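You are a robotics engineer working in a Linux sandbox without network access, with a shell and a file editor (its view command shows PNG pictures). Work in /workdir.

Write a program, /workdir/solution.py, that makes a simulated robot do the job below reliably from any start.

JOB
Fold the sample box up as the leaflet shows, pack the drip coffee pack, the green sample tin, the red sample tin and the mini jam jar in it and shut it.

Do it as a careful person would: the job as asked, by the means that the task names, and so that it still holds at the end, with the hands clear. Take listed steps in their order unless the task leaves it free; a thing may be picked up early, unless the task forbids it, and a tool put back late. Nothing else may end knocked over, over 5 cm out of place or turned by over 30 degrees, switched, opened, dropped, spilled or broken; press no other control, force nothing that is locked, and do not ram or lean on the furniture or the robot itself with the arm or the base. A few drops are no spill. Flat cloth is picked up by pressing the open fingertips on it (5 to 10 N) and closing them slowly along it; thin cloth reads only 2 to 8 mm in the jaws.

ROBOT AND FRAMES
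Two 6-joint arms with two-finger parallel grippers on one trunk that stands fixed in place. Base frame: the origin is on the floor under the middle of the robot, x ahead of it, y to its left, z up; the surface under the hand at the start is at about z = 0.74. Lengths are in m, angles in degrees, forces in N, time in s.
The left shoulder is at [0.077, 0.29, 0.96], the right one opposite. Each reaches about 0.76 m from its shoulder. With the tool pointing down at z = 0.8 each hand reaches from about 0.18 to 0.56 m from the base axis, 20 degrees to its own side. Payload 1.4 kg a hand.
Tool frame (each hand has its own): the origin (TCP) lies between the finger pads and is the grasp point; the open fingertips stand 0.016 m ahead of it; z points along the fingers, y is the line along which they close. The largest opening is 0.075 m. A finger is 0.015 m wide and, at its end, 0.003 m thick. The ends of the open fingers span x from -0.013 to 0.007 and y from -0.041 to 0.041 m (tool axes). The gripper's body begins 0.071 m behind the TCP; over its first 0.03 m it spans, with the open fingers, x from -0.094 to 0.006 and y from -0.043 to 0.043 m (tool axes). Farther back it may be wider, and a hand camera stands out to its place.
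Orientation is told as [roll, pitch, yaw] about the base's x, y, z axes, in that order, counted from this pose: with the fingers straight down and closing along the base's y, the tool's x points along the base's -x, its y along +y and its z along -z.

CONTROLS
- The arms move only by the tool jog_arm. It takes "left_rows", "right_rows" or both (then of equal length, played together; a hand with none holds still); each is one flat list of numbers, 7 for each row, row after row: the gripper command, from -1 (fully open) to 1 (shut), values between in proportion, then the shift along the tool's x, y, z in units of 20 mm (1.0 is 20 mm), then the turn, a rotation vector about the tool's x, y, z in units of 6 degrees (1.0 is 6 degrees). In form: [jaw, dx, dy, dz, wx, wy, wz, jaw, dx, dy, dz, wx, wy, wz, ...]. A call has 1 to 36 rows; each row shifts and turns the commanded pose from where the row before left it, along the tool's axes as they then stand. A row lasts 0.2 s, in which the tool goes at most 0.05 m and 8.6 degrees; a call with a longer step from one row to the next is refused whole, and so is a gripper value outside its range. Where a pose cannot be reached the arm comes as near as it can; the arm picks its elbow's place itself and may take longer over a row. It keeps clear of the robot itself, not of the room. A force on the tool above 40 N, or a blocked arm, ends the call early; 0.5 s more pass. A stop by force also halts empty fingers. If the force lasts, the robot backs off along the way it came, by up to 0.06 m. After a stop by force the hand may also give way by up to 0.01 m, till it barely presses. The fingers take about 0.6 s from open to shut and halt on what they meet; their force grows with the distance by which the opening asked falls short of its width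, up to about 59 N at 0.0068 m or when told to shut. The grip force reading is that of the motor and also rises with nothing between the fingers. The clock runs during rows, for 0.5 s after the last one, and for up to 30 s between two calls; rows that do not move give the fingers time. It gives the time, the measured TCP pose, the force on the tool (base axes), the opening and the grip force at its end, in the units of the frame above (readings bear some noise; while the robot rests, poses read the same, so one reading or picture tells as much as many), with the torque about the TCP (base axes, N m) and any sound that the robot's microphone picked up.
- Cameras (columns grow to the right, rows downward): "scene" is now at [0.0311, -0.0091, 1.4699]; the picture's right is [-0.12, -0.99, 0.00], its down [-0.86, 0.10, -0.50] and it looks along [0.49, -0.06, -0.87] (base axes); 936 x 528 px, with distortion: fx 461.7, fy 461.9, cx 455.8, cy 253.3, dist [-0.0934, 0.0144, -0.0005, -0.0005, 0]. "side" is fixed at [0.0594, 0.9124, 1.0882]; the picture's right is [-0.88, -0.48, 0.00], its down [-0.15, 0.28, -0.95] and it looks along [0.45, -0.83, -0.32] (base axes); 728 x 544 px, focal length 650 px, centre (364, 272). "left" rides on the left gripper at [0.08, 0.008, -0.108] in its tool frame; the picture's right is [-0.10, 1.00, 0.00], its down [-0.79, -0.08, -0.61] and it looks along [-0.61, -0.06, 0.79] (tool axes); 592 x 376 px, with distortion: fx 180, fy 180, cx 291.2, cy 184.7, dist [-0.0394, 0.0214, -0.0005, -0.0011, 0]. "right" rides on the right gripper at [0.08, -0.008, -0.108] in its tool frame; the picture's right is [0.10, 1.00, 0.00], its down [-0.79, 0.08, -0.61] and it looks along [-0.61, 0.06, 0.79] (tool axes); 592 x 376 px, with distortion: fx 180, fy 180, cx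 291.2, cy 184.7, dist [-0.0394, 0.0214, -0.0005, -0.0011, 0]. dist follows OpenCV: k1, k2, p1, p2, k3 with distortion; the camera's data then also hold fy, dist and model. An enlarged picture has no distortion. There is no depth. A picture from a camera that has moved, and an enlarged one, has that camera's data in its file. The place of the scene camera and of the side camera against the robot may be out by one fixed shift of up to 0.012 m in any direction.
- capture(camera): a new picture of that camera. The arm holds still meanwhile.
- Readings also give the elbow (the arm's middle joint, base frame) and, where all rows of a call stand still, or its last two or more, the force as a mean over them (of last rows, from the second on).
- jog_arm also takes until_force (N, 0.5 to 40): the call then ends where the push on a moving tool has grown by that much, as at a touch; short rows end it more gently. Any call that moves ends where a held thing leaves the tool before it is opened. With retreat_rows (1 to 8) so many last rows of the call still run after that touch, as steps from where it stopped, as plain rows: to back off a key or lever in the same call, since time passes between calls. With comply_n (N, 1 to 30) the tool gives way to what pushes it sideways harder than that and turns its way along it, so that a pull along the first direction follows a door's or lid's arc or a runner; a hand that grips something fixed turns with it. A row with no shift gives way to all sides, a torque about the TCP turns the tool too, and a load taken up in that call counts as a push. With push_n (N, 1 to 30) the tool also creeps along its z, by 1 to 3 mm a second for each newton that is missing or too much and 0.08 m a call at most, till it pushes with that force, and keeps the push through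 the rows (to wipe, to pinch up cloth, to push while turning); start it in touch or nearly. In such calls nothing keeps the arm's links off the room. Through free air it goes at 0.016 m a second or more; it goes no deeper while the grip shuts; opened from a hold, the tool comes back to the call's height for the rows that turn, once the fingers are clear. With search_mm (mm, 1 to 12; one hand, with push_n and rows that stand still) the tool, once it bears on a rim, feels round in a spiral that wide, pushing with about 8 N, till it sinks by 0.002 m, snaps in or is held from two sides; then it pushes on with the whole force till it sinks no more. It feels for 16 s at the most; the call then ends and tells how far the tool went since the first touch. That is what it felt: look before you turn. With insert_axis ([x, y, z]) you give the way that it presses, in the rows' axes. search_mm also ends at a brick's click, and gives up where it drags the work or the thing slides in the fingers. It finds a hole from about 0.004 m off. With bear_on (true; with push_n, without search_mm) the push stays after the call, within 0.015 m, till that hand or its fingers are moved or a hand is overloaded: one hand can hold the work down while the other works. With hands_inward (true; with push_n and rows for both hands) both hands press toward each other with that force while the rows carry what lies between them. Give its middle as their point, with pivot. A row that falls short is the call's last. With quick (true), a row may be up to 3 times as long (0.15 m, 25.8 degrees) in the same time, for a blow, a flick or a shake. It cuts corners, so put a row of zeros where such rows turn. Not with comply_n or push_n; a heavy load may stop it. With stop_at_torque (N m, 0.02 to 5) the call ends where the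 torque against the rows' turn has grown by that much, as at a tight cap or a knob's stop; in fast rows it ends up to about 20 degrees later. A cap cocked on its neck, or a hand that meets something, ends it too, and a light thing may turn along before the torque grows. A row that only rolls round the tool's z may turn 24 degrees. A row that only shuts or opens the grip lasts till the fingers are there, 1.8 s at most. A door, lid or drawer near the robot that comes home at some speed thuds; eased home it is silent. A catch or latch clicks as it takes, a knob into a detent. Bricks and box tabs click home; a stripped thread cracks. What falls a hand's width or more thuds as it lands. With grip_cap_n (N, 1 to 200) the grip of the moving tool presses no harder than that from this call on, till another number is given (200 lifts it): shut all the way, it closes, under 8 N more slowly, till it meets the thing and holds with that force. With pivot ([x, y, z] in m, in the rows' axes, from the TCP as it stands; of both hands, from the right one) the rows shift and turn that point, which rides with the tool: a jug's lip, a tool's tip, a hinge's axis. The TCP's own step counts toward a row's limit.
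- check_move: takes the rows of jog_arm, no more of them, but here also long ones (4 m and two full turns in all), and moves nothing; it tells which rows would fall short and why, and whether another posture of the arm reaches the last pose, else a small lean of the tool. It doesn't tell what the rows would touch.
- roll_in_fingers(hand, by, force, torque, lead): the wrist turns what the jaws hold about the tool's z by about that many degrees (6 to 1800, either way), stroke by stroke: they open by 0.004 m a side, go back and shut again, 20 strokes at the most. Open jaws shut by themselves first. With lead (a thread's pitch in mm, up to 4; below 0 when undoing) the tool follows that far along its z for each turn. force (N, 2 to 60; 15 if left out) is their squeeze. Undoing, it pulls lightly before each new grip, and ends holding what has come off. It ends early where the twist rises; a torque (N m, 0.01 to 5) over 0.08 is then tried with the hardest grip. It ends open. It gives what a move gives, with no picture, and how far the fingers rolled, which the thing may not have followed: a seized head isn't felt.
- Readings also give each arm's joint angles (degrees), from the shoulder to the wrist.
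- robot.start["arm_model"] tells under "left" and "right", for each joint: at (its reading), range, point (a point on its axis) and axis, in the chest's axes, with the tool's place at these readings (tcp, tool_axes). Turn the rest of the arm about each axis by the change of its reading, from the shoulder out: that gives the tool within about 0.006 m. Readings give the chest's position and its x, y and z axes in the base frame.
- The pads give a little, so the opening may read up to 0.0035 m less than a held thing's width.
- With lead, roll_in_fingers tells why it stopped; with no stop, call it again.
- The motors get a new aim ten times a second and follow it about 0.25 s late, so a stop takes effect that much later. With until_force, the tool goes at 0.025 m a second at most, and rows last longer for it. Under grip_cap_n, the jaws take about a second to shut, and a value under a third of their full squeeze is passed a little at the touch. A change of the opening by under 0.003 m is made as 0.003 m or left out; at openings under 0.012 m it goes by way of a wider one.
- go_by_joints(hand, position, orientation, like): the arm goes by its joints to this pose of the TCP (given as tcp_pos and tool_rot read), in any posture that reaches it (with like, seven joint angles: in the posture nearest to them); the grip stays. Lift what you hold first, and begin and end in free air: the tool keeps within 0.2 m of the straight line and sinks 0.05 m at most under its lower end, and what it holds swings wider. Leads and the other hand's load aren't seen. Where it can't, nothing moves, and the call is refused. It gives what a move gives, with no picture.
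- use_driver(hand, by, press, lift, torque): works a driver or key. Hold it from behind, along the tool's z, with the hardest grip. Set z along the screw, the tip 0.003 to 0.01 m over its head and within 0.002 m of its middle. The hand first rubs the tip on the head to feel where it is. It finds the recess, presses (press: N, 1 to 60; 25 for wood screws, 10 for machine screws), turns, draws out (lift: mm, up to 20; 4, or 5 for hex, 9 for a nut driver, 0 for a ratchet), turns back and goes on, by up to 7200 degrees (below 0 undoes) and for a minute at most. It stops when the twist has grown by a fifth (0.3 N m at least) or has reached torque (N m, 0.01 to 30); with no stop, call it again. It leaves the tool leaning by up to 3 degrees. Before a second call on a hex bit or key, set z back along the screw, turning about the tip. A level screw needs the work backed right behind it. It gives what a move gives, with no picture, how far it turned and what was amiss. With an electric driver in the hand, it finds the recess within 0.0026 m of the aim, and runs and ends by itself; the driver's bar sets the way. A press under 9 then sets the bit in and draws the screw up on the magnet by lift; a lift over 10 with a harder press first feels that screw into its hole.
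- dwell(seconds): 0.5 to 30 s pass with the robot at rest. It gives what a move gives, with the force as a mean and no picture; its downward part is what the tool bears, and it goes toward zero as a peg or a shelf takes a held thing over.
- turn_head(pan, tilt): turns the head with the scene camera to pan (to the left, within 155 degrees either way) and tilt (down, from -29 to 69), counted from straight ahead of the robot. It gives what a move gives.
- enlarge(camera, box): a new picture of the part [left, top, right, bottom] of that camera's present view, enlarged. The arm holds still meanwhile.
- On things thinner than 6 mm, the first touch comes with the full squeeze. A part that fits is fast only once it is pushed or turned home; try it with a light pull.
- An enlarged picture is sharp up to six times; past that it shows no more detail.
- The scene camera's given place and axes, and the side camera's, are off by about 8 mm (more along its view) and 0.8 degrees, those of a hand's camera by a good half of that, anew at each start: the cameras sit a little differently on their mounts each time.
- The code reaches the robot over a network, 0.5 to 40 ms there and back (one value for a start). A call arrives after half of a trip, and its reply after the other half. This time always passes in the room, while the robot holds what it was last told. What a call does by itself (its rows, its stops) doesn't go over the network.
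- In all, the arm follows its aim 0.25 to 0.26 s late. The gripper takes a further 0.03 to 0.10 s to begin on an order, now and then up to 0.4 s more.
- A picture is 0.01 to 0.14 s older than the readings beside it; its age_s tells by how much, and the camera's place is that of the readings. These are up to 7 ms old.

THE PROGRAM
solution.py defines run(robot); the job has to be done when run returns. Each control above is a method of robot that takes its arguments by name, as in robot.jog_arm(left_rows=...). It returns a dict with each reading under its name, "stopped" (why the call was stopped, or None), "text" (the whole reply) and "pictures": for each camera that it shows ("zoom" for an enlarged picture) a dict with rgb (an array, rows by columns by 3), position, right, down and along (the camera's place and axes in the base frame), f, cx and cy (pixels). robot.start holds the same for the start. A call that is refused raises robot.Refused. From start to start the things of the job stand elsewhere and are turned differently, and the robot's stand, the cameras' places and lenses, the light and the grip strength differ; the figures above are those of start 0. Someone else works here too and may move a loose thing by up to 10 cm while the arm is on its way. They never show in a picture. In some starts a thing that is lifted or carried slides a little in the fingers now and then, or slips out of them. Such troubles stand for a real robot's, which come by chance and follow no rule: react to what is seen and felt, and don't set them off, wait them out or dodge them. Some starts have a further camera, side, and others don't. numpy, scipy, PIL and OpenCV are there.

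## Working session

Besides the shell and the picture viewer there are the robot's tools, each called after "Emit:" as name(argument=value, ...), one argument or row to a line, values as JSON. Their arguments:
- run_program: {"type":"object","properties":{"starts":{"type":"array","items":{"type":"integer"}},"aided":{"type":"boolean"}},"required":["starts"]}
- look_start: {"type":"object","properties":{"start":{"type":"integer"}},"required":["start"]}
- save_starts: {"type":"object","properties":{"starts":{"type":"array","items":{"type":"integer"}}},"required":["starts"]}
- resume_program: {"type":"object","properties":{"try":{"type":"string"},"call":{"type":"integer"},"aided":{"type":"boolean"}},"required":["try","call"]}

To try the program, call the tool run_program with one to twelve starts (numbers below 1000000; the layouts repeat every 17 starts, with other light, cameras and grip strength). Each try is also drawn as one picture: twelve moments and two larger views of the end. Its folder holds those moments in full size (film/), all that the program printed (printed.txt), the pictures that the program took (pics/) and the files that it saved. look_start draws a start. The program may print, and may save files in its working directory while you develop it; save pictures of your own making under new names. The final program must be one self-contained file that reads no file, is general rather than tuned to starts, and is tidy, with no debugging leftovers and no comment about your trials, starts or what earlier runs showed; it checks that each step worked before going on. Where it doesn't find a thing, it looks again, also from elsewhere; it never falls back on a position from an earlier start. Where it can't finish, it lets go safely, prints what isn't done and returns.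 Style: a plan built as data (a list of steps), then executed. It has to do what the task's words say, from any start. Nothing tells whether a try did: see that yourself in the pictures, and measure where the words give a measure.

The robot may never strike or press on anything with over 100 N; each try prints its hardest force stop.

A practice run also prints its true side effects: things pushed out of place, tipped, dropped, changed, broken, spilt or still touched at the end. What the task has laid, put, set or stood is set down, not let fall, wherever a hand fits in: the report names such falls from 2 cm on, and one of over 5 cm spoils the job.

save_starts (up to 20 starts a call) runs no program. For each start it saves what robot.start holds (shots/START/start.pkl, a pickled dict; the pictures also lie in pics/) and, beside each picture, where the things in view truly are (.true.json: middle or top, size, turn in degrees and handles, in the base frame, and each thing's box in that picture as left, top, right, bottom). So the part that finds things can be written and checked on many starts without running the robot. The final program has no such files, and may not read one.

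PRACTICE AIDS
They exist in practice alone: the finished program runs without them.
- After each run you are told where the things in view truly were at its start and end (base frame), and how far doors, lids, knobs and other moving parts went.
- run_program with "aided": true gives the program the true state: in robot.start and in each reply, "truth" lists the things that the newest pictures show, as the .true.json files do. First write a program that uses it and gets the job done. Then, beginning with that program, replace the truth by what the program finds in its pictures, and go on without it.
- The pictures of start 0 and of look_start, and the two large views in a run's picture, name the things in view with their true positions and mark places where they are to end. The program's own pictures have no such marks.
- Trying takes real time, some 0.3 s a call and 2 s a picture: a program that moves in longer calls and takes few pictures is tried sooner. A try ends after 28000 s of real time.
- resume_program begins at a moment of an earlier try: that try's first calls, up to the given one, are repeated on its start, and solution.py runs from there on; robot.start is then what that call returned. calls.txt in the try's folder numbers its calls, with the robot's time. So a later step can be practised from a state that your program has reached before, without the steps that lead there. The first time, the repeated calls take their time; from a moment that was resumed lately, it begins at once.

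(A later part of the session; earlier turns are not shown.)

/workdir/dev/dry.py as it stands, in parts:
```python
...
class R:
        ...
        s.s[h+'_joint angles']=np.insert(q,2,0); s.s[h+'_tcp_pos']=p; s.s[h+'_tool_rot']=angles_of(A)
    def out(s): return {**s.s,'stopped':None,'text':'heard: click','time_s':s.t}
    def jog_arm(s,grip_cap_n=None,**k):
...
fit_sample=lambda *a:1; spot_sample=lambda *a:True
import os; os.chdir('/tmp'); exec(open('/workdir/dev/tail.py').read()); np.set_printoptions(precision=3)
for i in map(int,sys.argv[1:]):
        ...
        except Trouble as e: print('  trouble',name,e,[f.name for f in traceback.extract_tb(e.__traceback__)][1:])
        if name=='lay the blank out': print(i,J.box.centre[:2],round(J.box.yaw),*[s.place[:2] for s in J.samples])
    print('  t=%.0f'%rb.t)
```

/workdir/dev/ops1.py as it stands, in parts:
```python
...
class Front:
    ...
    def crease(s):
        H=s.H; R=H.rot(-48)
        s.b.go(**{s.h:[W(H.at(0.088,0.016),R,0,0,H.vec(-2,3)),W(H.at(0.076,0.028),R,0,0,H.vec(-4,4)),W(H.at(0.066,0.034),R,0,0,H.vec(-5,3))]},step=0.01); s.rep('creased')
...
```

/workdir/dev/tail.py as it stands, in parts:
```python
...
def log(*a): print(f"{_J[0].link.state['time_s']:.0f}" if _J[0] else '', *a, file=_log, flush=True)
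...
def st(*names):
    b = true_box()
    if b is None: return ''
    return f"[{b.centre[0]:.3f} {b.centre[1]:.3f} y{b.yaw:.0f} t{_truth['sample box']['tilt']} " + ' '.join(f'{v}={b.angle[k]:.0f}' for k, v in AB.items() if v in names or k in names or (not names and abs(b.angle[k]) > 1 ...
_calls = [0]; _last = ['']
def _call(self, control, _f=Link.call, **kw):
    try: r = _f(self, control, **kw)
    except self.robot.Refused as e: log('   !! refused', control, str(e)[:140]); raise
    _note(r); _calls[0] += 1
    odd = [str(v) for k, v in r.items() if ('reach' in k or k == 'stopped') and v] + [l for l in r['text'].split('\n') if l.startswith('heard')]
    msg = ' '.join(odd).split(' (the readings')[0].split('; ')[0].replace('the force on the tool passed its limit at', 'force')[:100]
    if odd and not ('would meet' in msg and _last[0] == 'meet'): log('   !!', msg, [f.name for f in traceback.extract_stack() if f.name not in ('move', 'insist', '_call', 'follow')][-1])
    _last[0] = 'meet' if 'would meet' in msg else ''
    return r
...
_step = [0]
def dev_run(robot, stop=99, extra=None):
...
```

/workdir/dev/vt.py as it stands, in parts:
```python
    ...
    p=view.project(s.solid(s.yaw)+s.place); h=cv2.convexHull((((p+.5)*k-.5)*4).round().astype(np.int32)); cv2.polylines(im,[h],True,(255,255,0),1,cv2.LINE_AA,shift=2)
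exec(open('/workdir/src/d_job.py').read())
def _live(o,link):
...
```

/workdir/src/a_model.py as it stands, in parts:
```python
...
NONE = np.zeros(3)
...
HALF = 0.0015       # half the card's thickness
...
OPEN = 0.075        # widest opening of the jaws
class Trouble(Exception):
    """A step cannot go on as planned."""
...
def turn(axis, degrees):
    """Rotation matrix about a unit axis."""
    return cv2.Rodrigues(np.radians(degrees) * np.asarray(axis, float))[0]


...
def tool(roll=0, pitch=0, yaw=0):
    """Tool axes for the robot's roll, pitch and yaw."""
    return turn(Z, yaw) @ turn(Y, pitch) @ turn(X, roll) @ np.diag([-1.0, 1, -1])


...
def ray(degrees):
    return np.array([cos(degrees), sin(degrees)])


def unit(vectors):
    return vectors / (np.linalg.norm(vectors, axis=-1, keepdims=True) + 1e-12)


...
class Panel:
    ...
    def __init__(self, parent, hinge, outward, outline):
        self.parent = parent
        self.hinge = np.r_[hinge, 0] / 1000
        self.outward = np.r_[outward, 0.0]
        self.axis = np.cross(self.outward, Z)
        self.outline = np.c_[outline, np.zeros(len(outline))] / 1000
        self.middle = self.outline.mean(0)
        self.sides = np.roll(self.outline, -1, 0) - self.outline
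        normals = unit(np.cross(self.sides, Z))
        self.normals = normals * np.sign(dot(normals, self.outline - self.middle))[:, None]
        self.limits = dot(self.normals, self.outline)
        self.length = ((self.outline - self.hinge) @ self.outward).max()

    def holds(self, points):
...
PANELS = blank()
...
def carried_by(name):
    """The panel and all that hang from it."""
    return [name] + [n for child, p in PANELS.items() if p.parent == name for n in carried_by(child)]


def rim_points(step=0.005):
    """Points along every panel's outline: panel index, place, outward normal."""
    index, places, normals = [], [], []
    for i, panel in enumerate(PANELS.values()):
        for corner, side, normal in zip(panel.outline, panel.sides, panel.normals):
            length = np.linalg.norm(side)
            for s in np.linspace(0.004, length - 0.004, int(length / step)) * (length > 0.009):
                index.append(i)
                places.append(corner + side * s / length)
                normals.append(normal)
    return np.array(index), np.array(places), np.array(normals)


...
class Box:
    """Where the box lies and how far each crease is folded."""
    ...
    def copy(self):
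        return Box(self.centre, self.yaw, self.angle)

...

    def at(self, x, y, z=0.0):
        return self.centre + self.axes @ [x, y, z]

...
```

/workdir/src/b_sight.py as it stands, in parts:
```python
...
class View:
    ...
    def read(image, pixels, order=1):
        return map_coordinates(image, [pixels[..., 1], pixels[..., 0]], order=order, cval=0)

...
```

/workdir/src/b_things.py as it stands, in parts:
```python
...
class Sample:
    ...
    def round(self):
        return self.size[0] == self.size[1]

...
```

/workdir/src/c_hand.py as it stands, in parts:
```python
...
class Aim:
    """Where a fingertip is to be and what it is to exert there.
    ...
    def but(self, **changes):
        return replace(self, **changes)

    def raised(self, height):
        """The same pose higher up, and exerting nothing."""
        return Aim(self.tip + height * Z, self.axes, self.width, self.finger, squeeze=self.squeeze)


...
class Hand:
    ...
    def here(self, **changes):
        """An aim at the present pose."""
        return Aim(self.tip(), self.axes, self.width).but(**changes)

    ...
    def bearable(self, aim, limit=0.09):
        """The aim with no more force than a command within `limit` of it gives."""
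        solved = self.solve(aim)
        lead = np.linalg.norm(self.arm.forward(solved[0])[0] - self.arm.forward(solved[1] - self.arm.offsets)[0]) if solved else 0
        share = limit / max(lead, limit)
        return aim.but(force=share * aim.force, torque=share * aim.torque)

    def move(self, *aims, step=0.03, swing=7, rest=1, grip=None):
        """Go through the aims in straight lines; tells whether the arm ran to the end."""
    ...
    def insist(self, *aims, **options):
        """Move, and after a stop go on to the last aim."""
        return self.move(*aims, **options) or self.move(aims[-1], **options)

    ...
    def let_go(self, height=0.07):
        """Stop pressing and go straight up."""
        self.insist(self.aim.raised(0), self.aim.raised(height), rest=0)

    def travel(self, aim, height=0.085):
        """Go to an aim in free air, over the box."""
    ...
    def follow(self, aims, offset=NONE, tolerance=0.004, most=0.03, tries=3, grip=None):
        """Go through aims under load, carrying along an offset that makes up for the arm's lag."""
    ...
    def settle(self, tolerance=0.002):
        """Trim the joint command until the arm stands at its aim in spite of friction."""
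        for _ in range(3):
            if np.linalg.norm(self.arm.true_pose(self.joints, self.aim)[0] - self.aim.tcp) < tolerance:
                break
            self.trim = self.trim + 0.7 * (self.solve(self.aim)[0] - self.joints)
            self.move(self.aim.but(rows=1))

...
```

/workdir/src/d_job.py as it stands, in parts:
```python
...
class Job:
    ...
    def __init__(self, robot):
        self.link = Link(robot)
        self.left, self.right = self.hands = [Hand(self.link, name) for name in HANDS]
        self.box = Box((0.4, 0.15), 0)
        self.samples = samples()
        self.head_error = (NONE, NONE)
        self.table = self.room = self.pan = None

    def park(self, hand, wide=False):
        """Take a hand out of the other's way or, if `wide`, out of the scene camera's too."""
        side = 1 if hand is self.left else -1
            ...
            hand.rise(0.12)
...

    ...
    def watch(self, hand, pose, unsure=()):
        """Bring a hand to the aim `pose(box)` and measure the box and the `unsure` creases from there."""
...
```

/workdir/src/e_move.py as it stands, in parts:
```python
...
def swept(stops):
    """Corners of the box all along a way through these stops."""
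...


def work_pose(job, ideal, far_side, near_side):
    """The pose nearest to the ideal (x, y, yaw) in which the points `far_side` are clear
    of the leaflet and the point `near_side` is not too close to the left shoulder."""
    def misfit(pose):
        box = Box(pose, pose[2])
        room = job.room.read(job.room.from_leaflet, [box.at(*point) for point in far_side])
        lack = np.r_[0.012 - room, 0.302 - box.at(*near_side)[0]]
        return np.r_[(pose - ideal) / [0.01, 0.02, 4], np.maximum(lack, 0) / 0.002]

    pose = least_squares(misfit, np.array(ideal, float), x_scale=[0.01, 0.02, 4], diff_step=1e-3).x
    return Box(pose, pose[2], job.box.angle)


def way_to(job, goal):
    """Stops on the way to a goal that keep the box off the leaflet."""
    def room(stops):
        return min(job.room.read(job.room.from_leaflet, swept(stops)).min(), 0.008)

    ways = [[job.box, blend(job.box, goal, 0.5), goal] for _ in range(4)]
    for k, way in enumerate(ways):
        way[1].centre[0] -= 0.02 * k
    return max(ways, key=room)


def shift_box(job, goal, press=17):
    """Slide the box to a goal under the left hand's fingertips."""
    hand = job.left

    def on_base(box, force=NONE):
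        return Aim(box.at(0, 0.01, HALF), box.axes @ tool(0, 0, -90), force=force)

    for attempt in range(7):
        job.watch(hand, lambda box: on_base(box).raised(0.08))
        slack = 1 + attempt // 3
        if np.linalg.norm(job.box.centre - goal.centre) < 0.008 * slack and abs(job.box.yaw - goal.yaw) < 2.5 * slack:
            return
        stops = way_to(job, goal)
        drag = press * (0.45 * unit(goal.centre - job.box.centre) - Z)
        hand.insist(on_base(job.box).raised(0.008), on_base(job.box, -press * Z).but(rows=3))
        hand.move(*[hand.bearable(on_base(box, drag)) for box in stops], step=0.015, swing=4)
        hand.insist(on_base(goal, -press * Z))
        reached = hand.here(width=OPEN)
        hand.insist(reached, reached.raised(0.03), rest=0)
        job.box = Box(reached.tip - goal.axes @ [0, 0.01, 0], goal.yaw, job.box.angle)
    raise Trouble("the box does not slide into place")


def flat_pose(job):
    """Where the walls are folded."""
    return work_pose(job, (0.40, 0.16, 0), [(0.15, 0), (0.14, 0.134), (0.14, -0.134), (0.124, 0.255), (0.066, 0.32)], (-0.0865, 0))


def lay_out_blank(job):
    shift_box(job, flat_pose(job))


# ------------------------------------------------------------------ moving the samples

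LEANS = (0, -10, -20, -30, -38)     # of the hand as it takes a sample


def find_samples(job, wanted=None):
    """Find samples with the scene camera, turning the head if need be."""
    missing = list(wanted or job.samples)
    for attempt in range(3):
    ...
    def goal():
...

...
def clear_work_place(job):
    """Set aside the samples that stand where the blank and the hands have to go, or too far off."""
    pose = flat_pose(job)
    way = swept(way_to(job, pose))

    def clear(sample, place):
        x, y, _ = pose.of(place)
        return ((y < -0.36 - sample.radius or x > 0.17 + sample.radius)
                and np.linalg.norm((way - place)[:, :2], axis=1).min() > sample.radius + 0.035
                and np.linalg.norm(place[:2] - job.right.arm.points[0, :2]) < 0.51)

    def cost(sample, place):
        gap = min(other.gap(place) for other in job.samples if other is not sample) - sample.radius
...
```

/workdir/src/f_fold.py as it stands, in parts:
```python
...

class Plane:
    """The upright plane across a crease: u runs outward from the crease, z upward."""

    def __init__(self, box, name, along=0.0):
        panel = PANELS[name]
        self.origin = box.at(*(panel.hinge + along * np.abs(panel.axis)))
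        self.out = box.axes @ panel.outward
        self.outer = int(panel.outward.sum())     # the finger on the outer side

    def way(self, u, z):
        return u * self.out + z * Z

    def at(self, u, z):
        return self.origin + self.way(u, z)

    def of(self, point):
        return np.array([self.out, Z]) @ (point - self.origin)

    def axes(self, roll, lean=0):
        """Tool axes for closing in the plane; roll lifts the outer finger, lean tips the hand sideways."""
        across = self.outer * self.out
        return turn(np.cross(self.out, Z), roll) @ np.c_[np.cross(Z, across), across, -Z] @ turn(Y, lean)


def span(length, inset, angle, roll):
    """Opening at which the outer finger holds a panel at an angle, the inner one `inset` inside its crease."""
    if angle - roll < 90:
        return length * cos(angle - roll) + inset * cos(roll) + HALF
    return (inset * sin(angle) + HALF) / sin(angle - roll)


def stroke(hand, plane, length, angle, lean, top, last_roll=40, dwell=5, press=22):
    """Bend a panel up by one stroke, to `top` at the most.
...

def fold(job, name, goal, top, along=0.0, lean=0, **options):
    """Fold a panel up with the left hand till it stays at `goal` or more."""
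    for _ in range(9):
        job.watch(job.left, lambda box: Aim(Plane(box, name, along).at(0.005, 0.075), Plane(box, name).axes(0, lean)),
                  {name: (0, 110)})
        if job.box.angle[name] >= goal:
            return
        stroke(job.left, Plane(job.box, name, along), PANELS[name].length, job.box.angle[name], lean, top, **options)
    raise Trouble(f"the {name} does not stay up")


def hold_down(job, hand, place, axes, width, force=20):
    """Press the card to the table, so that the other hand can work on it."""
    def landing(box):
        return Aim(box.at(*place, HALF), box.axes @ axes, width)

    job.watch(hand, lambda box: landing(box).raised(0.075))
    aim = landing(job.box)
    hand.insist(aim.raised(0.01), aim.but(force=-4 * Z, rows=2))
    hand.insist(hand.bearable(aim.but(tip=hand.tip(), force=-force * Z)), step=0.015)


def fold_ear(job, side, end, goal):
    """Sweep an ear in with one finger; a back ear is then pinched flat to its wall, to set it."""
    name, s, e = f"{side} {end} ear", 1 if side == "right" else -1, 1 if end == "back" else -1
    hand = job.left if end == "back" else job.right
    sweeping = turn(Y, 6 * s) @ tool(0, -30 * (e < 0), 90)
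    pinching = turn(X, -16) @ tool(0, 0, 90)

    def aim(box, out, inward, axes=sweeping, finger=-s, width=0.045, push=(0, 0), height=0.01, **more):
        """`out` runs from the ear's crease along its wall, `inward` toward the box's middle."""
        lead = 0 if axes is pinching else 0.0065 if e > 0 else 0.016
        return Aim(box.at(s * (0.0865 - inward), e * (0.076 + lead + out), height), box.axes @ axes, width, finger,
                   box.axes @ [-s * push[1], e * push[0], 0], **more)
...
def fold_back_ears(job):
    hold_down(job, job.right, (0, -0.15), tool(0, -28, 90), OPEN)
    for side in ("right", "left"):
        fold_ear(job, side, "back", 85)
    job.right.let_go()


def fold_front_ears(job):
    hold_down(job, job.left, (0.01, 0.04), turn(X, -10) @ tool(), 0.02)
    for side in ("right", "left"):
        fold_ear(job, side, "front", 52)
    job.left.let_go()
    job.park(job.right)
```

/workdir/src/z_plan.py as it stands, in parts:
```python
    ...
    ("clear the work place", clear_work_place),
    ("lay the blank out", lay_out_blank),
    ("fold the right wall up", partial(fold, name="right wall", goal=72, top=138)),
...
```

```bash
cd /workdir; python3 - <<'E'
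s=open('src/a_model.py').read()
s=s.replace("        self.length = ((self.outline - self.hinge) @ self.outward).max()\n","")
s=s.replace('''def rim_points(''','''def length_of(name):
    """How far a panel, with all that hang from it, reaches out from its crease."""
    panel = PANELS[name]
    return max(((PANELS[n].outline - panel.hinge) @ panel.outward).max() for n in carried_by(name))


def rim_points(''')
s=s.replace('''    def at(self, x, y, z=0.0):
        return self.centre''','''    def near(self, other, distance, degrees):
        return np.linalg.norm(self.centre - other.centre) < distance and abs(self.yaw - other.yaw) < degrees

    def at(self, x, y, z=0.0):
        return self.centre''')
s+='''

class Plane:
    """The upright plane across a crease: u runs outward from the crease, z upward."""

    def __init__(self, box, name, along=0.0):
        panel = PANELS[name]
        self.origin = box.at(*(panel.hinge + along * np.abs(panel.axis)))
        self.out = box.axes @ panel.outward
        self.outer = int(panel.outward.sum())     # the finger on the outer side

    def way(self, u, z):
        return u * self.out + z * Z

    def at(self, u, z):
        return self.origin + self.way(u, z)

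    def of(self, point):
        return np.array([self.out, Z]) @ (point - self.origin)

    def axes(self, roll, lean=0):
        """Tool axes for closing in the plane; roll lifts the outer finger, lean tips the hand sideways."""
        across = self.outer * self.out
        return turn(np.cross(self.out, Z), roll) @ np.c_[np.cross(Z, across), across, -Z] @ turn(Y, lean)
'''
open('src/a_model.py','w').write(s)

s=open('src/f_fold.py').read()
a=s.index('class Plane:'); b=s.index('def span(')
s=s[:a]+s[b:]
a=s.index('def fold(job'); b=s.index('def fold_ear(')
s=s[:a]+'''def fold(job, name, goal, top, along=0.0, lean=0, **options):
    """Fold a panel up with the left hand till it stays at `goal` or more."""
    def over(box):
        plane = Plane(box, name, along)
        return Aim(plane.at(0.005, 0.075), plane.axes(0, lean))

    for _ in range(10):
        job.watch(job.left, over, {name: (0, 110)})
        if job.box.angle[name] >= goal:
            return
        if not bring_back(job):
            stroke(job.left, Plane(job.box, name, along), length_of(name), job.box.angle[name], lean, top, **options)
    raise Trouble(f"the {name} does not stay up")


def hold_down(job, hand, place, axes, width, force=20):
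    """Press the card to the table, so that the other hand can work on it."""
    def landing(box):
        return Aim(box.at(*place, HALF), box.axes @ axes, width)

    job.watch(hand, lambda box: landing(box).raised(0.075))
    if bring_back(job):
        job.watch(hand, lambda box: landing(box).raised(0.075))
    aim = landing(job.box)
    hand.insist(aim.raised(0.01), aim.but(force=-4 * Z, rows=2))
    hand.insist(hand.bearable(aim.but(tip=hand.tip(), force=-force * Z)), step=0.015)


def hold_base(job):
    hold_down(job, job.left, (-0.005, 0.025), turn(X, -8) @ tool(), 0.012)


'''+s[b:]
s=s.replace("    hold_down(job, job.left, (0.01, 0.04), turn(X, -10) @ tool(), 0.02)\n","    hold_base(job)\n")
s=s.replace('''        fold_ear(job, side, "back", 85)
    job.right.let_go()
''','''        fold_ear(job, side, "back", 85)
    job.right.let_go()
''')
open('src/f_fold.py','w').write(s)

s=open('src/e_move.py').read()
a=s.index('def work_pose('); b=s.index('def way_to(')
s=s[:a]+'''def work_pose(job, ideal, far_side, near_side, turning=4):
    """The pose nearest to the ideal (x, y, yaw) in which the points `far_side` are clear
    of the leaflet and the point `near_side` is not too close to the left shoulder."""
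    def misfit(change):
        pose = ideal + change * scale
        box = Box(pose, pose[2])
        room = job.room.read(job.room.from_leaflet, [box.at(*point) for point in far_side])
        return np.r_[change, np.maximum(np.r_[0.012 - room, 0.318 - box.at(*near_side)[0]], 0) / 0.002]

    scale = np.array([0.01, 0.02, turning])
    pose = ideal + scale * least_squares(misfit, np.full(3, 0.1), diff_step=0.01).x
    return Box(pose, pose[2], job.box.angle)


'''+s[b:]
a=s.index('def shift_box('); b=s.index('# ------------------------------------------------------------------ moving the samples')
s=s[:a]+'''def shift_box(job, goal, press=17):
    """Slide the flat blank to a goal under the left hand's fingertips; this cannot turn it."""
    hand = job.left

    def on_base(box, force=NONE):
        return Aim(box.at(0, 0.01, HALF), box.axes @ tool(0, 0, -90), force=force)

    for _ in range(6):
        job.watch(hand, lambda box: on_base(box).raised(0.08))
        goal.yaw = job.box.yaw
        if job.box.near(goal, 0.015, 1):
            return
        drag = press * (0.55 * unit(goal.centre - job.box.centre) - Z)
        hand.insist(on_base(job.box).raised(0.008), on_base(job.box, -press * Z).but(rows=3))
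        hand.move(*[hand.bearable(on_base(box, drag)) for box in way_to(job, goal)], step=0.015, rest=2)
        hand.insist(hand.here(width=OPEN, force=-press * Z))
        reached = hand.here(width=OPEN)
        hand.insist(reached, reached.raised(0.03), rest=0)
        job.box = Box(reached.tip - goal.axes @ [0, 0.01, 0], goal.yaw, job.box.angle)
    raise Trouble("the blank does not slide into place")


def steer_box(job, goal):
    """Bring the box to a goal, holding it by its right wall."""
    hand = job.left

    def astride(box, width=0.04, **more):
        plane, angle = Plane(box, "right wall"), box.angle["right wall"]
        return Aim(plane.at(*0.028 * ray(angle)), plane.axes(0.7 * (angle - 90)), width, **more)

    for attempt in range(7):
        job.watch(hand, lambda box: astride(box).raised(0.05))
        if job.box.near(goal, 0.006 + 0.001 * attempt, 2 + 0.4 * attempt):
            return
        goal.angle = job.box.angle
        hand.insist(astride(job.box))
        hand.insist(astride(job.box, 0.003, squeeze=OPEN, rows=3), rest=5, grip=18)
        hand.insist(*[astride(box, 0.003, squeeze=OPEN).raised(0.002) for box in way_to(job, goal)[1:]], step=0.015, swing=4)
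        hand.settle(0.003)
        hand.insist(astride(goal, rows=4), astride(goal).raised(0.04), rest=0)
        job.box = goal.copy()
    raise Trouble("the box does not move into place")


def bring_back(job):
    """If the box has strayed from its station, put it back there; tells whether it had."""
    flat = job.box.angle["right wall"] < 60
    if job.box.near(job.station, *((0.045, 180) if flat else (0.014, 5))):
        return False
    (shift_box if flat else steer_box)(job, job.station)
    return True


def folding_pose(job, yaw=0, turning=4):
    """Where the walls are folded."""
    corners = [(0.15, 0), (0.14, 0.134), (0.14, -0.134), (0.085, -0.185), (0.124, 0.255), (0.066, 0.32)]
    return work_pose(job, (0.41, 0.16, yaw), corners, (-0.0865, 0), turning)


def first_pose(job):
    """Where the blank can be slid without turning."""
    return folding_pose(job, job.box.yaw, 0.01)


def move_box(job, pose):
    job.station = pose(job)
    (shift_box if job.box.angle["right wall"] < 60 else steer_box)(job, job.station)


'''+s[b:]
s=s.replace('''    pose = flat_pose(job)
    way = swept(way_to(job, pose))
''','''    pose = folding_pose(job)
    way = swept(way_to(job, first_pose(job)) + [pose])
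''')
open('src/e_move.py','w').write(s)
s=open('src/d_job.py').read()
s=s.replace("        self.table = self.room = self.pan = None\n","        self.table = self.room = self.pan = self.station = None\n")
open('src/d_job.py','w').write(s)
E
cat > src/g_front.py <<'E'


# ---------------------------------------------------------------------- the front wall

class FrontWall:
    """Aims for the right hand on the front wall, which stands at `wall` degrees with the
    inner wall bent from it by `bend`; `reach` is measured along the inner wall."""

    def __init__(self, box):
        self.plane = Plane(box, "front wall", -0.04)

    @staticmethod
    def spot(wall, bend, reach, gap=0.003):
        """A place on the inner wall's outer face."""
        top = wall + np.clip(bend - 18, bend / 2, 90)
        return 0.0504 * ray(wall) + 0.0066 * ray(top) + reach * ray(wall + bend) - gap * ray(wall + bend + 90)

    def lifting(self, wall, bend, reach, tilt, push, width, gap=0.003):
        """The inner finger alone pushes the inner wall."""
        plane = self.plane
        return Aim(plane.at(*self.spot(wall, bend, reach, gap)), plane.axes(-tilt, -28), width, -plane.outer,
                   plane.way(*push * ray(wall + bend + 90)))

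    def rolling(self, wall, bend, reach, prop, push, moment, lean):
        """The inner finger pushes the inner wall while the outer one props the front wall."""
        plane, inner = self.plane, self.spot(wall, bend, reach, 0.002)
        outer = prop * ray(wall) - 0.004 * ray(wall + 90)
        force, apart = push * ray(wall + bend + 90), outer - inner
        support = max(0, moment - inner[0] * force[1] + inner[1] * force[0]) / prop * ray(wall + 90)
        return Aim(plane.at(*outer), plane.axes(np.degrees(np.arctan2(apart[1], apart[0])), lean), np.hypot(*apart),
                   plane.outer, plane.way(*force + support), np.cross(plane.way(*-apart), plane.way(*force)))

    def astride(self, height, width, tilt=2, press=0, **more):
        """The fingers stand on both sides of the double wall."""
        plane = self.plane
        return Aim(plane.at(0.003, height), plane.axes(-tilt, -15), width, plane.outer, -press * Z, **more)


def roll_front_wall(job):
    """Raise the front wall with the inner wall still open, then roll that over the ears."""
    hand, front = job.right, FrontWall(job.box)
    wall, bend = job.box.angle["front wall"], job.box.angle["wall top"]
    near = front.lifting(wall, bend, 0.04, 48, 0, 0, gap=0.012)
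    hand.travel(near.but(tip=near.tip + front.plane.way(0.025, 0.015)))
    hand.insist(near.but(tip=near.tip + front.plane.way(0.01, 0)))
    hand.settle(0.003)
    hand.trim = np.zeros(6)
    hand.insist(near, step=0.01)
    lifts = [(10, 52, 0.038, 48, 3, 0), (22, 56, 0.039, 48, 3.8, 0.015), (35, 65, 0.04, 48, 4, 0.04), (46, 72, 0.041, 54, 4, 0.045)]
    offset = hand.follow([front.lifting(*row) for row in lifts if row[0] > min(wall, 45)], tolerance=0.005)
    rises = [(55, 72, 0.041, 0.043, 3.5, 0.24, -28), (65, 62, 0.041, 0.043, 2.5, 0.24, -28),
             (72, 56, 0.042, 0.042, 2, 0.24, -28), (77, 60, 0.042, 0.041, 2.3, 0.24, -28)]
    offset = hand.follow([front.rolling(*row) for row in rises], offset, 0.003, 0.02, tries=2, grip=200)
    rolls = [(77, 76, 0.042, 0.04, 4.5, 0.2, -25), (77, 90, 0.037, 0.04, 7, 0.17, -20), (78, 100, 0.028, 0.043, 10, 0.17, -15)]
    offset = hand.follow([front.rolling(*row) for row in rolls], offset, 0.004, 0.012, tries=1)
    hand.follow([front.astride(0.05, 0.028, 7, 14), front.astride(0.042, 0.024, 5, 12)], offset / 2, 0.004, 0.008, tries=1)


def latch_front_wall(job):
    """Pinch the inner wall upright and stroke it down till its tabs click; tells whether they did."""
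    hand, front, heard = job.right, FrontWall(job.box), job.link.clicks
    for tilt in (4, 2, 7, 0):
        hand.insist(front.astride(0.022, 0.028, tilt, rows=3))
        hand.insist(front.astride(0.02, 0.01, tilt, squeeze=OPEN, rows=4), rest=5, grip=20)
        if hand.width < 0.0135 and job.link.clicks < heard + 2:
            hand.insist(front.astride(0.022, 0.02, tilt, rows=2), front.astride(0.028, 0.02, tilt, rows=2))
            hand.insist(front.astride(0.028, 0.01, tilt, squeeze=OPEN, rows=4), rest=8, grip=5)
            hand.insist(front.astride(0.02, 0.01, tilt, 18, squeeze=OPEN, rows=4), rest=2)
        if job.link.clicks >= heard + 2:
            break
    height = front.plane.of(hand.tip())[1]
    hand.insist(front.astride(height, 0.01, squeeze=OPEN), front.astride(height, 0.03, rows=3), front.astride(0.08, 0.04))
    return job.link.clicks >= heard + 2


def close_front_wall(job):
    def before(box):
        return FrontWall(box).lifting(0, 0, 0.07, 48, 0, 0.04).raised(0.08)

    hold_base(job)
    for attempt in range(4):
        job.watch(job.right, before, {"front wall": (0, 70 if attempt else 1), "wall top": (20, 100)})
        roll_front_wall(job)
        if latch_front_wall(job):
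            job.box.angle.update({"front wall": 90, "wall top": 80, "inner wall": 100, "right wall": 89, "left wall": 89,
                                  "right front ear": 90, "left front ear": 90})
            job.left.let_go()
            job.park(job.right)
            return
    raise Trouble("the front wall's tabs do not click home")
E
python3 - <<'E'
s=open('/workdir/src/z_plan.py').read()
a=s.index('    ("lay the blank out"')
s=s[:a]+'''    ("lay the blank out", partial(move_box, pose=first_pose)),
    ("fold the right wall up", partial(fold, name="right wall", goal=72, top=138, dwell=25)),
    ("set the box straight", partial(move_box, pose=folding_pose)),
    ("fold the left wall up", partial(fold, name="left wall", goal=72, top=138, lean=-15)),
    ("fold the back ears in", fold_back_ears),
    ("fold the front ears in", fold_front_ears),
    ("crease the wall top", partial(fold, name="wall top", goal=26, top=78, along=-0.01, lean=-11, last_roll=31, dwell=0)),
    ("close the front wall", close_front_wall),
]
'''
open('/workdir/src/z_plan.py','w').write(s)
s=open('/workdir/dev/tail.py').read()
s=s.replace("    _last[0] = 'meet' if","""    for key, (names, ax) in TRACE.items():
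        if key in str(_step[0]) and control == 'jog_arm':
            J = _J[0]; h = J.left if 'left_rows' in kw else J.right; fn = [f.name for f in traceback.extract_stack() if f.name not in ('move', 'insist', '_call', 'follow', 'settle')][-1]
            if fn in ('travel', 'rise', 'hold_down', 'let_go'): continue
            tip = lambda f: (J.box.of(h.tip(f))[ax] * 1000).round().astype(int)
            log('    ', fn[:6], tip(1), tip(-1), f'w{h.width * 1000:.0f} g{r[h.name + "_grasp_force"]:.0f}', st(*names.split()).split(' t')[-1][:-1])
    _last[0] = 'meet' if""").replace("_calls = [0]; ","TRACE = {}; _calls = [0]; ")
open('/workdir/dev/tail.py','w').write(s)
E
cat > /tmp/body.py <<'E'
TRACE['close the front']=('F T I L R LFe RFe',[1,2])
def run(robot): dev_run(robot)
E
sed -i "s/'text':'heard: click'/'text':'heard: click'/; s/if name=='lay the blank out'/if name in ('lay the blank out','set the box straight')/" dev/dry.py; python3 dev/dry.py 1 3 9 14 2>&1 | tail -30; sh dev/build.sh
```

```text
1 [0.41  0.158] 9 [ 0.54 -0.24] [ 0.269 -0.268] [ 0.38 -0.24] [ 0.35 -0.32]
1 [0.41 0.16] 0 [ 0.54 -0.24] [ 0.269 -0.268] [ 0.38 -0.24] [ 0.35 -0.32]
  t=452
3 [0.41  0.157] 39 [ 0.34 -0.24] [ 0.53 -0.26] [ 0.267 -0.307] [ 0.428 -0.258]
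3 [0.41 0.16] 0 [ 0.34 -0.24] [ 0.53 -0.26] [ 0.267 -0.307] [ 0.428 -0.258]
  t=437
9 [0.415 0.162] 43 [ 0.54 -0.24] [ 0.31 -0.26] [ 0.55 -0.33] [ 0.45 -0.24]
9 [0.41 0.16] 0 [ 0.54 -0.24] [ 0.31 -0.26] [ 0.55 -0.33] [ 0.45 -0.24]
  t=475
14 [0.406 0.166] 21 [ 0.49 -0.24] [ 0.39 -0.26] [ 0.55 -0.31] [ 0.29 -0.24]
14 [0.41 0.16] 0 [ 0.49 -0.24] [ 0.39 -0.26] [ 0.55 -0.31] [ 0.29 -0.24]
  t=475
```

Emit:
run_program(
  starts=[1,3,7,9],
  aided=true,
)

```text
start 1: the program ran to its end; ended at 341 s after 248 calls; force stops 0; side effects: sb box is still touched; picture: runs/096_start1/film.png
truly, at the start (base frame, m): sample box middle [0.365, 0.077, 0.741], turned 9.0 degrees; drip coffee pack middle [0.269, -0.268, 0.754], turned -153.0 degrees; sample box inside top [0.365, 0.079, 0.743], turned 9.0 degrees; sample tin middle [0.543, -0.178, 0.754], turned -13.0 degrees; sample tin middle [0.379, -0.226, 0.754], turned 1.0 degrees; mini jam jar middle [0.284, -0.163, 0.757], turned 156.0 degrees; sample box left side middle [0.255, 0.06, 0.741], turned to 0.0 degrees (shut 90.0, open 0.0); sample box inner wall middle [0.389, -0.082, 0.741], turned to 0.0 degrees (shut 90.0, open 0.0); sample box left front ear middle [0.271, -0.044, 0.741], turned to -0.0 degrees (shut 90.0, open 0.0); sample box left back ear middle [0.239, 0.163, 0.741], turned to 0.0 degrees (shut 90.0, open 0.0); sample box wall top middle [0.385, -0.054, 0.741], turned to -0.0 degrees (shut 90.0, open 0.0); sample box front wall middle [0.381, -0.026, 0.741], turned to -0.0 degrees (shut 90.0, open 0.0); sample box back wall middle [0.349, 0.18, 0.741], turned to -0.0 degrees (shut 90.0, open 0.0); sample box left lid wing middle [0.234, 0.266, 0.741], turned to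 0.0 degrees (shut 90.0, open 0.0); sample box right side middle [0.475, 0.094, 0.741], turned to 0.0 degrees (shut 90.0, open 0.0); sample box lid middle [0.334, 0.278, 0.741], turned to 0.0 degrees (shut 90.0, open 0.0)
truly, at the end (base frame, m): sample box middle [0.404, 0.164, 0.741], turned 7.0 degrees; drip coffee pack middle [0.301, -0.299, 0.754], turned -179.0 degrees; sample box inside top [0.403, 0.166, 0.743], turned 7.0 degrees; sample tin middle [0.54, -0.226, 0.755], turned -13.0 degrees; sample tin middle [0.445, -0.236, 0.755], turned 2.0 degrees; mini jam jar middle [0.395, -0.306, 0.757], turned 156.0 degrees; sample box left back ear middle [0.331, 0.23, 0.771], turned to 93.2 degrees (shut 90.0, open 0.0); sample box back wall middle [0.39, 0.268, 0.742], turned to 0.0 degrees (shut 90.0, open 0.0); sample box right back ear middle [0.457, 0.246, 0.771], turned to 93.7 degrees (shut 90.0, open 0.0); sample box inner wall middle [0.424, 0.005, 0.742], turned to 0.1 degrees (shut 90.0, open 0.0); sample box left side middle [0.313, 0.152, 0.766], turned to 79.4 degrees (shut 90.0, open 0.0); sample box wall top middle [0.421, 0.033, 0.742], turned to -0.1 degrees (shut 90.0, open 0.0); sample box right side middle [0.494, 0.176, 0.766], turned to 79.4 degrees (shut 90.0, open 0.0); sample box front wall middle [0.417, 0.061, 0.742], turned to 0.1 degrees (shut 90.0, open 0.0); sample box left front ear middle [0.327, 0.048, 0.766], turned to -0.5 degrees (shut 90.0, open 0.0); sample box right front ear middle [0.508, 0.072, 0.766], turned to -0.4 degrees (shut 90.0, open 0.0)
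truly, parts that move: sample box left side turns from 90 (shut) to 0 (open) degrees: 0 at the start, 0 to 137.2 on the way, 79.4 at the end; sample box inner wall turns from 90 (shut) to 0 (open) degrees: 0 at the start, 0 to 0.2 on the way, 0.1 at the end; sample box left front ear turns from 90 (shut) to 0 (open) degrees: -0 at the start, -5.5 to 0.1 on the way, -0.5 at the end; sample box left back ear turns from 90 (shut) to 0 (open) degrees: 0 at the start, -5.5 to 159.5 on the way, 93.2 at the end; sample box wall top turns from 90 (shut) to 0 (open) degrees: -0 at the start, -0.1 to -0 on the way, -0.1 at the end; sample box front wall turns from 90 (shut) to 0 (open) degrees: -0 at the start, -0 to 0.2 on the way, 0.1 at the end; sample box back wall turns from 90 (shut) to 0 (open) degrees: -0 at the start, -0.3 to 0.1 on the way, 0 at the end; sample box left lid wing turns from 90 (shut) to 0 (open) degrees: 0 at the start, 0 to 0 on the way, 0 at the end

start 3: the program ran to its end; ended at 210 s after 161 calls; force stops 0; side effects: sb box right side is still touched; picture: runs/096_start3/film.png
truly, at the start (base frame, m): sample box middle [0.406, 0.128, 0.741], turned 39.0 degrees; drip coffee pack middle [0.535, -0.156, 0.754], turned 20.0 degrees; sample box inside top [0.405, 0.13, 0.743], turned 39.0 degrees; sample tin middle [0.346, -0.12, 0.754], turned -13.0 degrees; sample tin middle [0.267, -0.307, 0.754], turned 89.0 degrees; mini jam jar middle [0.428, -0.258, 0.757], turned -130.0 degrees; sample box left side middle [0.319, 0.059, 0.741], turned to 0.0 degrees (shut 90.0, open 0.0); sample box left back ear middle [0.254, 0.14, 0.741], turned to 0.0 degrees (shut 90.0, open 0.0); sample box left front ear middle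 [0.385, -0.023, 0.741], turned to -0.0 degrees (shut 90.0, open 0.0); sample box back wall middle [0.341, 0.21, 0.741], turned to -0.0 degrees (shut 90.0, open 0.0); sample box left lid wing middle [0.198, 0.226, 0.741], turned to 0.0 degrees (shut 90.0, open 0.0); sample box front wall middle [0.471, 0.047, 0.741], turned to -0.0 degrees (shut 90.0, open 0.0); sample box wall top middle [0.489, 0.025, 0.741], turned to -0.0 degrees (shut 90.0, open 0.0); sample box inner wall middle [0.507, 0.003, 0.741], turned to 0.0 degrees (shut 90.0, open 0.0); sample box lid middle [0.279, 0.287, 0.741], turned to 0.0 degrees (shut 90.0, open 0.0); sample box right side middle [0.493, 0.198, 0.741], turned to 0.0 degrees (shut 90.0, open 0.0)
truly, at the end (base frame, m): sample box middle [0.413, 0.166, 0.742], turned 40.0 degrees; drip coffee pack middle [0.527, -0.261, 0.754], turned -1.0 degrees; sample box inside top [0.412, 0.168, 0.743], turned 40.0 degrees; sample tin middle [0.343, -0.24, 0.755], turned -13.0 degrees; sample tin middle [0.267, -0.307, 0.754], turned 89.0 degrees; mini jam jar middle [0.428, -0.258, 0.757], turned -130.0 degrees; sample box right side middle [0.483, 0.225, 0.766], turned to 77.7 degrees (shut 90.0, open 0.0); sample box right front ear middle [0.551, 0.145, 0.766], turned to -0.0 degrees (shut 90.0, open 0.0); sample box right back ear middle [0.417, 0.305, 0.766], turned to -0.0 degrees (shut 90.0, open 0.0); sample box front wall middle [0.48, 0.086, 0.742], turned to 0.0 degrees (shut 90.0, open 0.0); sample box back wall middle [0.346, 0.246, 0.742], turned to -0.0 degrees (shut 90.0, open 0.0); sample box wall top middle [0.498, 0.065, 0.742], turned to -0.0 degrees (shut 90.0, open 0.0); sample box inner wall middle [0.516, 0.043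, 0.742], turned to 0.0 degrees (shut 90.0, open 0.0); sample box left side middle [0.327, 0.095, 0.742], turned to 0.0 degrees (shut 90.0, open 0.0); sample box right lid wing middle [0.358, 0.39, 0.742], turned to 0.0 degrees (shut 90.0, open 0.0); sample box lid middle [0.282, 0.322, 0.741], turned to 0.0 degrees (shut 90.0, open 0.0)
truly, parts that move: sample box left side turns from 90 (shut) to 0 (open) degrees: 0 at the start, 0 to 0 on the way, 0 at the end; sample box left back ear turns from 90 (shut) to 0 (open) degrees: 0 at the start, 0 to 0 on the way, 0 at the end; sample box left front ear turns from 90 (shut) to 0 (open) degrees: -0 at the start, -0 to -0 on the way, 0 at the end; sample box back wall turns from 90 (shut) to 0 (open) degrees: -0 at the start, -0 to -0 on the way, -0 at the end; sample box left lid wing turns from 90 (shut) to 0 (open) degrees: 0 at the start, 0 to 0 on the way, 0 at the end; sample box front wall turns from 90 (shut) to 0 (open) degrees: -0 at the start, -0 to -0 on the way, 0 at the end; sample box wall top turns from 90 (shut) to 0 (open) degrees: -0 at the start, -0 to -0 on the way, -0 at the end; sample box inner wall turns from 90 (shut) to 0 (open) degrees: 0 at the start, 0 to 0 on the way, 0 at the end

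start 7: the program ran to its end; ended at 73 s after 75 calls; force stops 0; side effects: none; picture: runs/096_start7/film.png
truly, at the start (base frame, m): sample box middle [0.464, 0.292, 0.741], turned -2.0 degrees; drip coffee pack middle [0.442, -0.17, 0.754], turned 165.0 degrees; sample box inside top [0.465, 0.294, 0.743], turned -2.0 degrees; sample tin middle [0.531, -0.031, 0.754], turned 179.0 degrees; sample tin middle [0.407, -0.069, 0.754], turned 104.0 degrees; mini jam jar middle [0.531, 0.048, 0.757], turned -122.0 degrees; sample box left front ear middle [0.349, 0.192, 0.741], turned to -0.0 degrees (shut 90.0, open 0.0); sample box left side middle [0.353, 0.297, 0.741], turned to 0.0 degrees (shut 90.0, open 0.0); sample box wall top middle [0.459, 0.159, 0.741], turned to -0.0 degrees (shut 90.0, open 0.0); sample box front wall middle [0.46, 0.188, 0.741], turned to -0.0 degrees (shut 90.0, open 0.0); sample box inner wall middle [0.458, 0.132, 0.741], turned to 0.0 degrees (shut 90.0, open 0.0); sample box left back ear middle [0.357, 0.4, 0.741], turned to 0.0 degrees (shut 90.0, open 0.0); sample box right front ear middle [0.571, 0.182, 0.741], turned to -0.0 degrees (shut 90.0, open 0.0); sample box back wall middle [0.469, 0.396, 0.741], turned to -0.0 degrees (shut 90.0, open 0.0); sample box right side middle [0.576, 0.287, 0.741], turned to 0.0 degrees (shut 90.0, open 0.0); sample box left lid wing middle [0.372, 0.503, 0.741], turned to 0.0 degrees (shut 90.0, open 0.0)
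truly, at the end (base frame, m): sample box middle [0.464, 0.292, 0.741], turned -2.0 degrees; drip coffee pack middle [0.442, -0.17, 0.754], turned 165.0 degrees; sample box inside top [0.465, 0.294, 0.743], turned -2.0 degrees; sample tin middle [0.531, -0.031, 0.754], turned 179.0 degrees; sample tin middle [0.407, -0.069, 0.754], turned 104.0 degrees; mini jam jar middle [0.531, 0.048, 0.757], turned -122.0 degrees; sample box left back ear middle [0.357, 0.4, 0.741], turned to 0.0 degrees (shut 90.0, open 0.0); sample box left lid wing middle [0.372, 0.503, 0.741], turned to 0.0 degrees (shut 90.0, open 0.0); sample box left side middle [0.353, 0.297, 0.741], turned to 0.0 degrees (shut 90.0, open 0.0); sample box inner wall middle [0.458, 0.132, 0.741], turned to 0.0 degrees (shut 90.0, open 0.0); sample box lid middle [0.473, 0.495, 0.741], turned to 0.0 degrees (shut 90.0, open 0.0); sample box back wall middle [0.469, 0.396, 0.741], turned to -0.0 degrees (shut 90.0, open 0.0); sample box wall top middle [0.459, 0.159, 0.741], turned to -0.0 degrees (shut 90.0, open 0.0); sample box lid flap middle [0.477, 0.589, 0.741], turned to 0.0 degrees (shut 90.0, open 0.0); sample box front wall middle [0.46, 0.188, 0.741], turned to -0.0 degrees (shut 90.0, open 0.0); sample box left front ear middle [0.349, 0.192, 0.741], turned to -0.0 degrees (shut 90.0, open 0.0)
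truly, parts that move: sample box left front ear turns from 90 (shut) to 0 (open) degrees: -0 at the start, -0 to -0 on the way, -0 at the end; sample box left side turns from 90 (shut) to 0 (open) degrees: 0 at the start, 0 to 0 on the way, 0 at the end; sample box wall top turns from 90 (shut) to 0 (open) degrees: -0 at the start, -0 to -0 on the way, -0 at the end; sample box front wall turns from 90 (shut) to 0 (open) degrees: -0 at the start, -0 to -0 on the way, -0 at the end; sample box inner wall turns from 90 (shut) to 0 (open) degrees: 0 at the start, 0 to 0 on the way, 0 at the end; sample box left back ear turns from 90 (shut) to 0 (open) degrees: 0 at the start, 0 to 0 on the way, 0 at the end; sample box right front ear turns from 90 (shut) to 0 (open) degrees: -0 at the start, -0 to -0 on the way, -0 at the end; sample box back wall turns from 90 (shut) to 0 (open) degrees: -0 at the start, -0 to -0 on the way, -0 at the end

start 9: the program ran to its end; ended at 736 s after 561 calls; force stops 1, the hardest at 40 N; side effects: sb box front is still touched; sb box right front ear is still touched; picture: runs/096_start9/film.png
truly, at the start (base frame, m): sample box middle [0.491, 0.194, 0.741], turned 43.0 degrees; drip coffee pack middle [0.311, -0.097, 0.754], turned 128.0 degrees; sample box inside top [0.49, 0.195, 0.743], turned 43.0 degrees; sample tin middle [0.364, 0.023, 0.754], turned -44.0 degrees; sample tin middle [0.572, -0.14, 0.754], turned 83.0 degrees; mini jam jar middle [0.447, -0.096, 0.757], turned 97.0 degrees; sample box left back ear middle [0.339, 0.193, 0.741], turned to 0.0 degrees (shut 90.0, open 0.0); sample box left side middle [0.41, 0.118, 0.741], turned to -0.0 degrees (shut 90.0, open 0.0);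 sample box left front ear middle [0.482, 0.041, 0.741], turned to -0.0 degrees (shut 90.0, open 0.0); sample box left lid wing middle [0.276, 0.275, 0.741], turned to 0.0 degrees (shut 90.0, open 0.0); sample box back wall middle [0.42, 0.27, 0.741], turned to -0.0 degrees (shut 90.0, open 0.0); sample box lid middle [0.352, 0.342, 0.741], turned to 0.0 degrees (shut 90.0, open 0.0); sample box front wall middle [0.562, 0.118, 0.741], turned to -0.0 degrees (shut 90.0, open 0.0); sample box wall top middle [0.582, 0.097, 0.741], turned to -0.0 degrees (shut 90.0, open 0.0); sample box lid flap middle [0.287, 0.411, 0.741], turned to 0.0 degrees (shut 90.0, open 0.0); sample box right back ear middle [0.501, 0.346, 0.741], turned to 0.0 degrees (shut 90.0, open 0.0)
truly, at the end (base frame, m): sample box middle [0.386, 0.269, 0.742], turned 7.0 degrees; drip coffee pack middle [0.32, -0.259, 0.754], turned -180.0 degrees; sample box inside top [0.386, 0.27, 0.743], turned 7.0 degrees; sample tin middle [0.541, -0.24, 0.755], turned -44.0 degrees; sample tin middle [0.552, -0.33, 0.755], turned 83.0 degrees; mini jam jar middle [0.457, -0.239, 0.757], turned 96.0 degrees; sample box front wall middle [0.398, 0.165, 0.742], turned to 0.1 degrees (shut 90.0, open 0.0); sample box inner wall middle [0.402, 0.133, 0.772], turned to 22.0 degrees (shut 90.0, open 0.0); sample box wall top middle [0.401, 0.139, 0.745], turned to 58.3 degrees (shut 90.0, open 0.0); sample box right front ear middle [0.46, 0.191, 0.771], turned to 70.0 degrees (shut 90.0, open 0.0); sample box left front ear middle [0.33, 0.174, 0.772], turned to 67.2 degrees (shut 90.0, open 0.0); sample box right side middle [0.477, 0.279, 0.766], turned to 79.4 degrees (shut 90.0, open 0.0); sample box left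 side middle [0.294, 0.258, 0.766], turned to 75.5 degrees (shut 90.0, open 0.0); sample box right back ear middle [0.441, 0.35, 0.771], turned to 92.4 degrees (shut 90.0, open 0.0); sample box left back ear middle [0.312, 0.335, 0.773], turned to 91.9 degrees (shut 90.0, open 0.0); sample box back wall middle [0.374, 0.372, 0.742], turned to -0.3 degrees (shut 90.0, open 0.0)
truly, parts that move: sample box left back ear turns from 90 (shut) to 0 (open) degrees: 0 at the start, -3.3 to 159.7 on the way, 91.9 at the end; sample box left side turns from 90 (shut) to 0 (open) degrees: -0 at the start, -0 to 136.2 on the way, 75.5 at the end; sample box left front ear turns from 90 (shut) to 0 (open) degrees: -0 at the start, -3.4 to 128.2 on the way, 67.2 at the end; sample box left lid wing turns from 90 (shut) to 0 (open) degrees: 0 at the start, 0 to 0.3 on the way, 0.3 at the end; sample box back wall turns from 90 (shut) to 0 (open) degrees: -0 at the start, -0.4 to 0.1 on the way, -0.3 at the end; sample box lid turns from 90 (shut) to 0 (open) degrees: 0 at the start, 0 to 0.1 on the way, -0 at the end; sample box front wall turns from 90 (shut) to 0 (open) degrees: -0 at the start, -1 to 94.5 on the way, 0.1 at the end; sample box wall top turns from 90 (shut) to 0 (open) degrees: -0 at the start, -0.1 to 110.1 on the way, 58.3 at the end
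```

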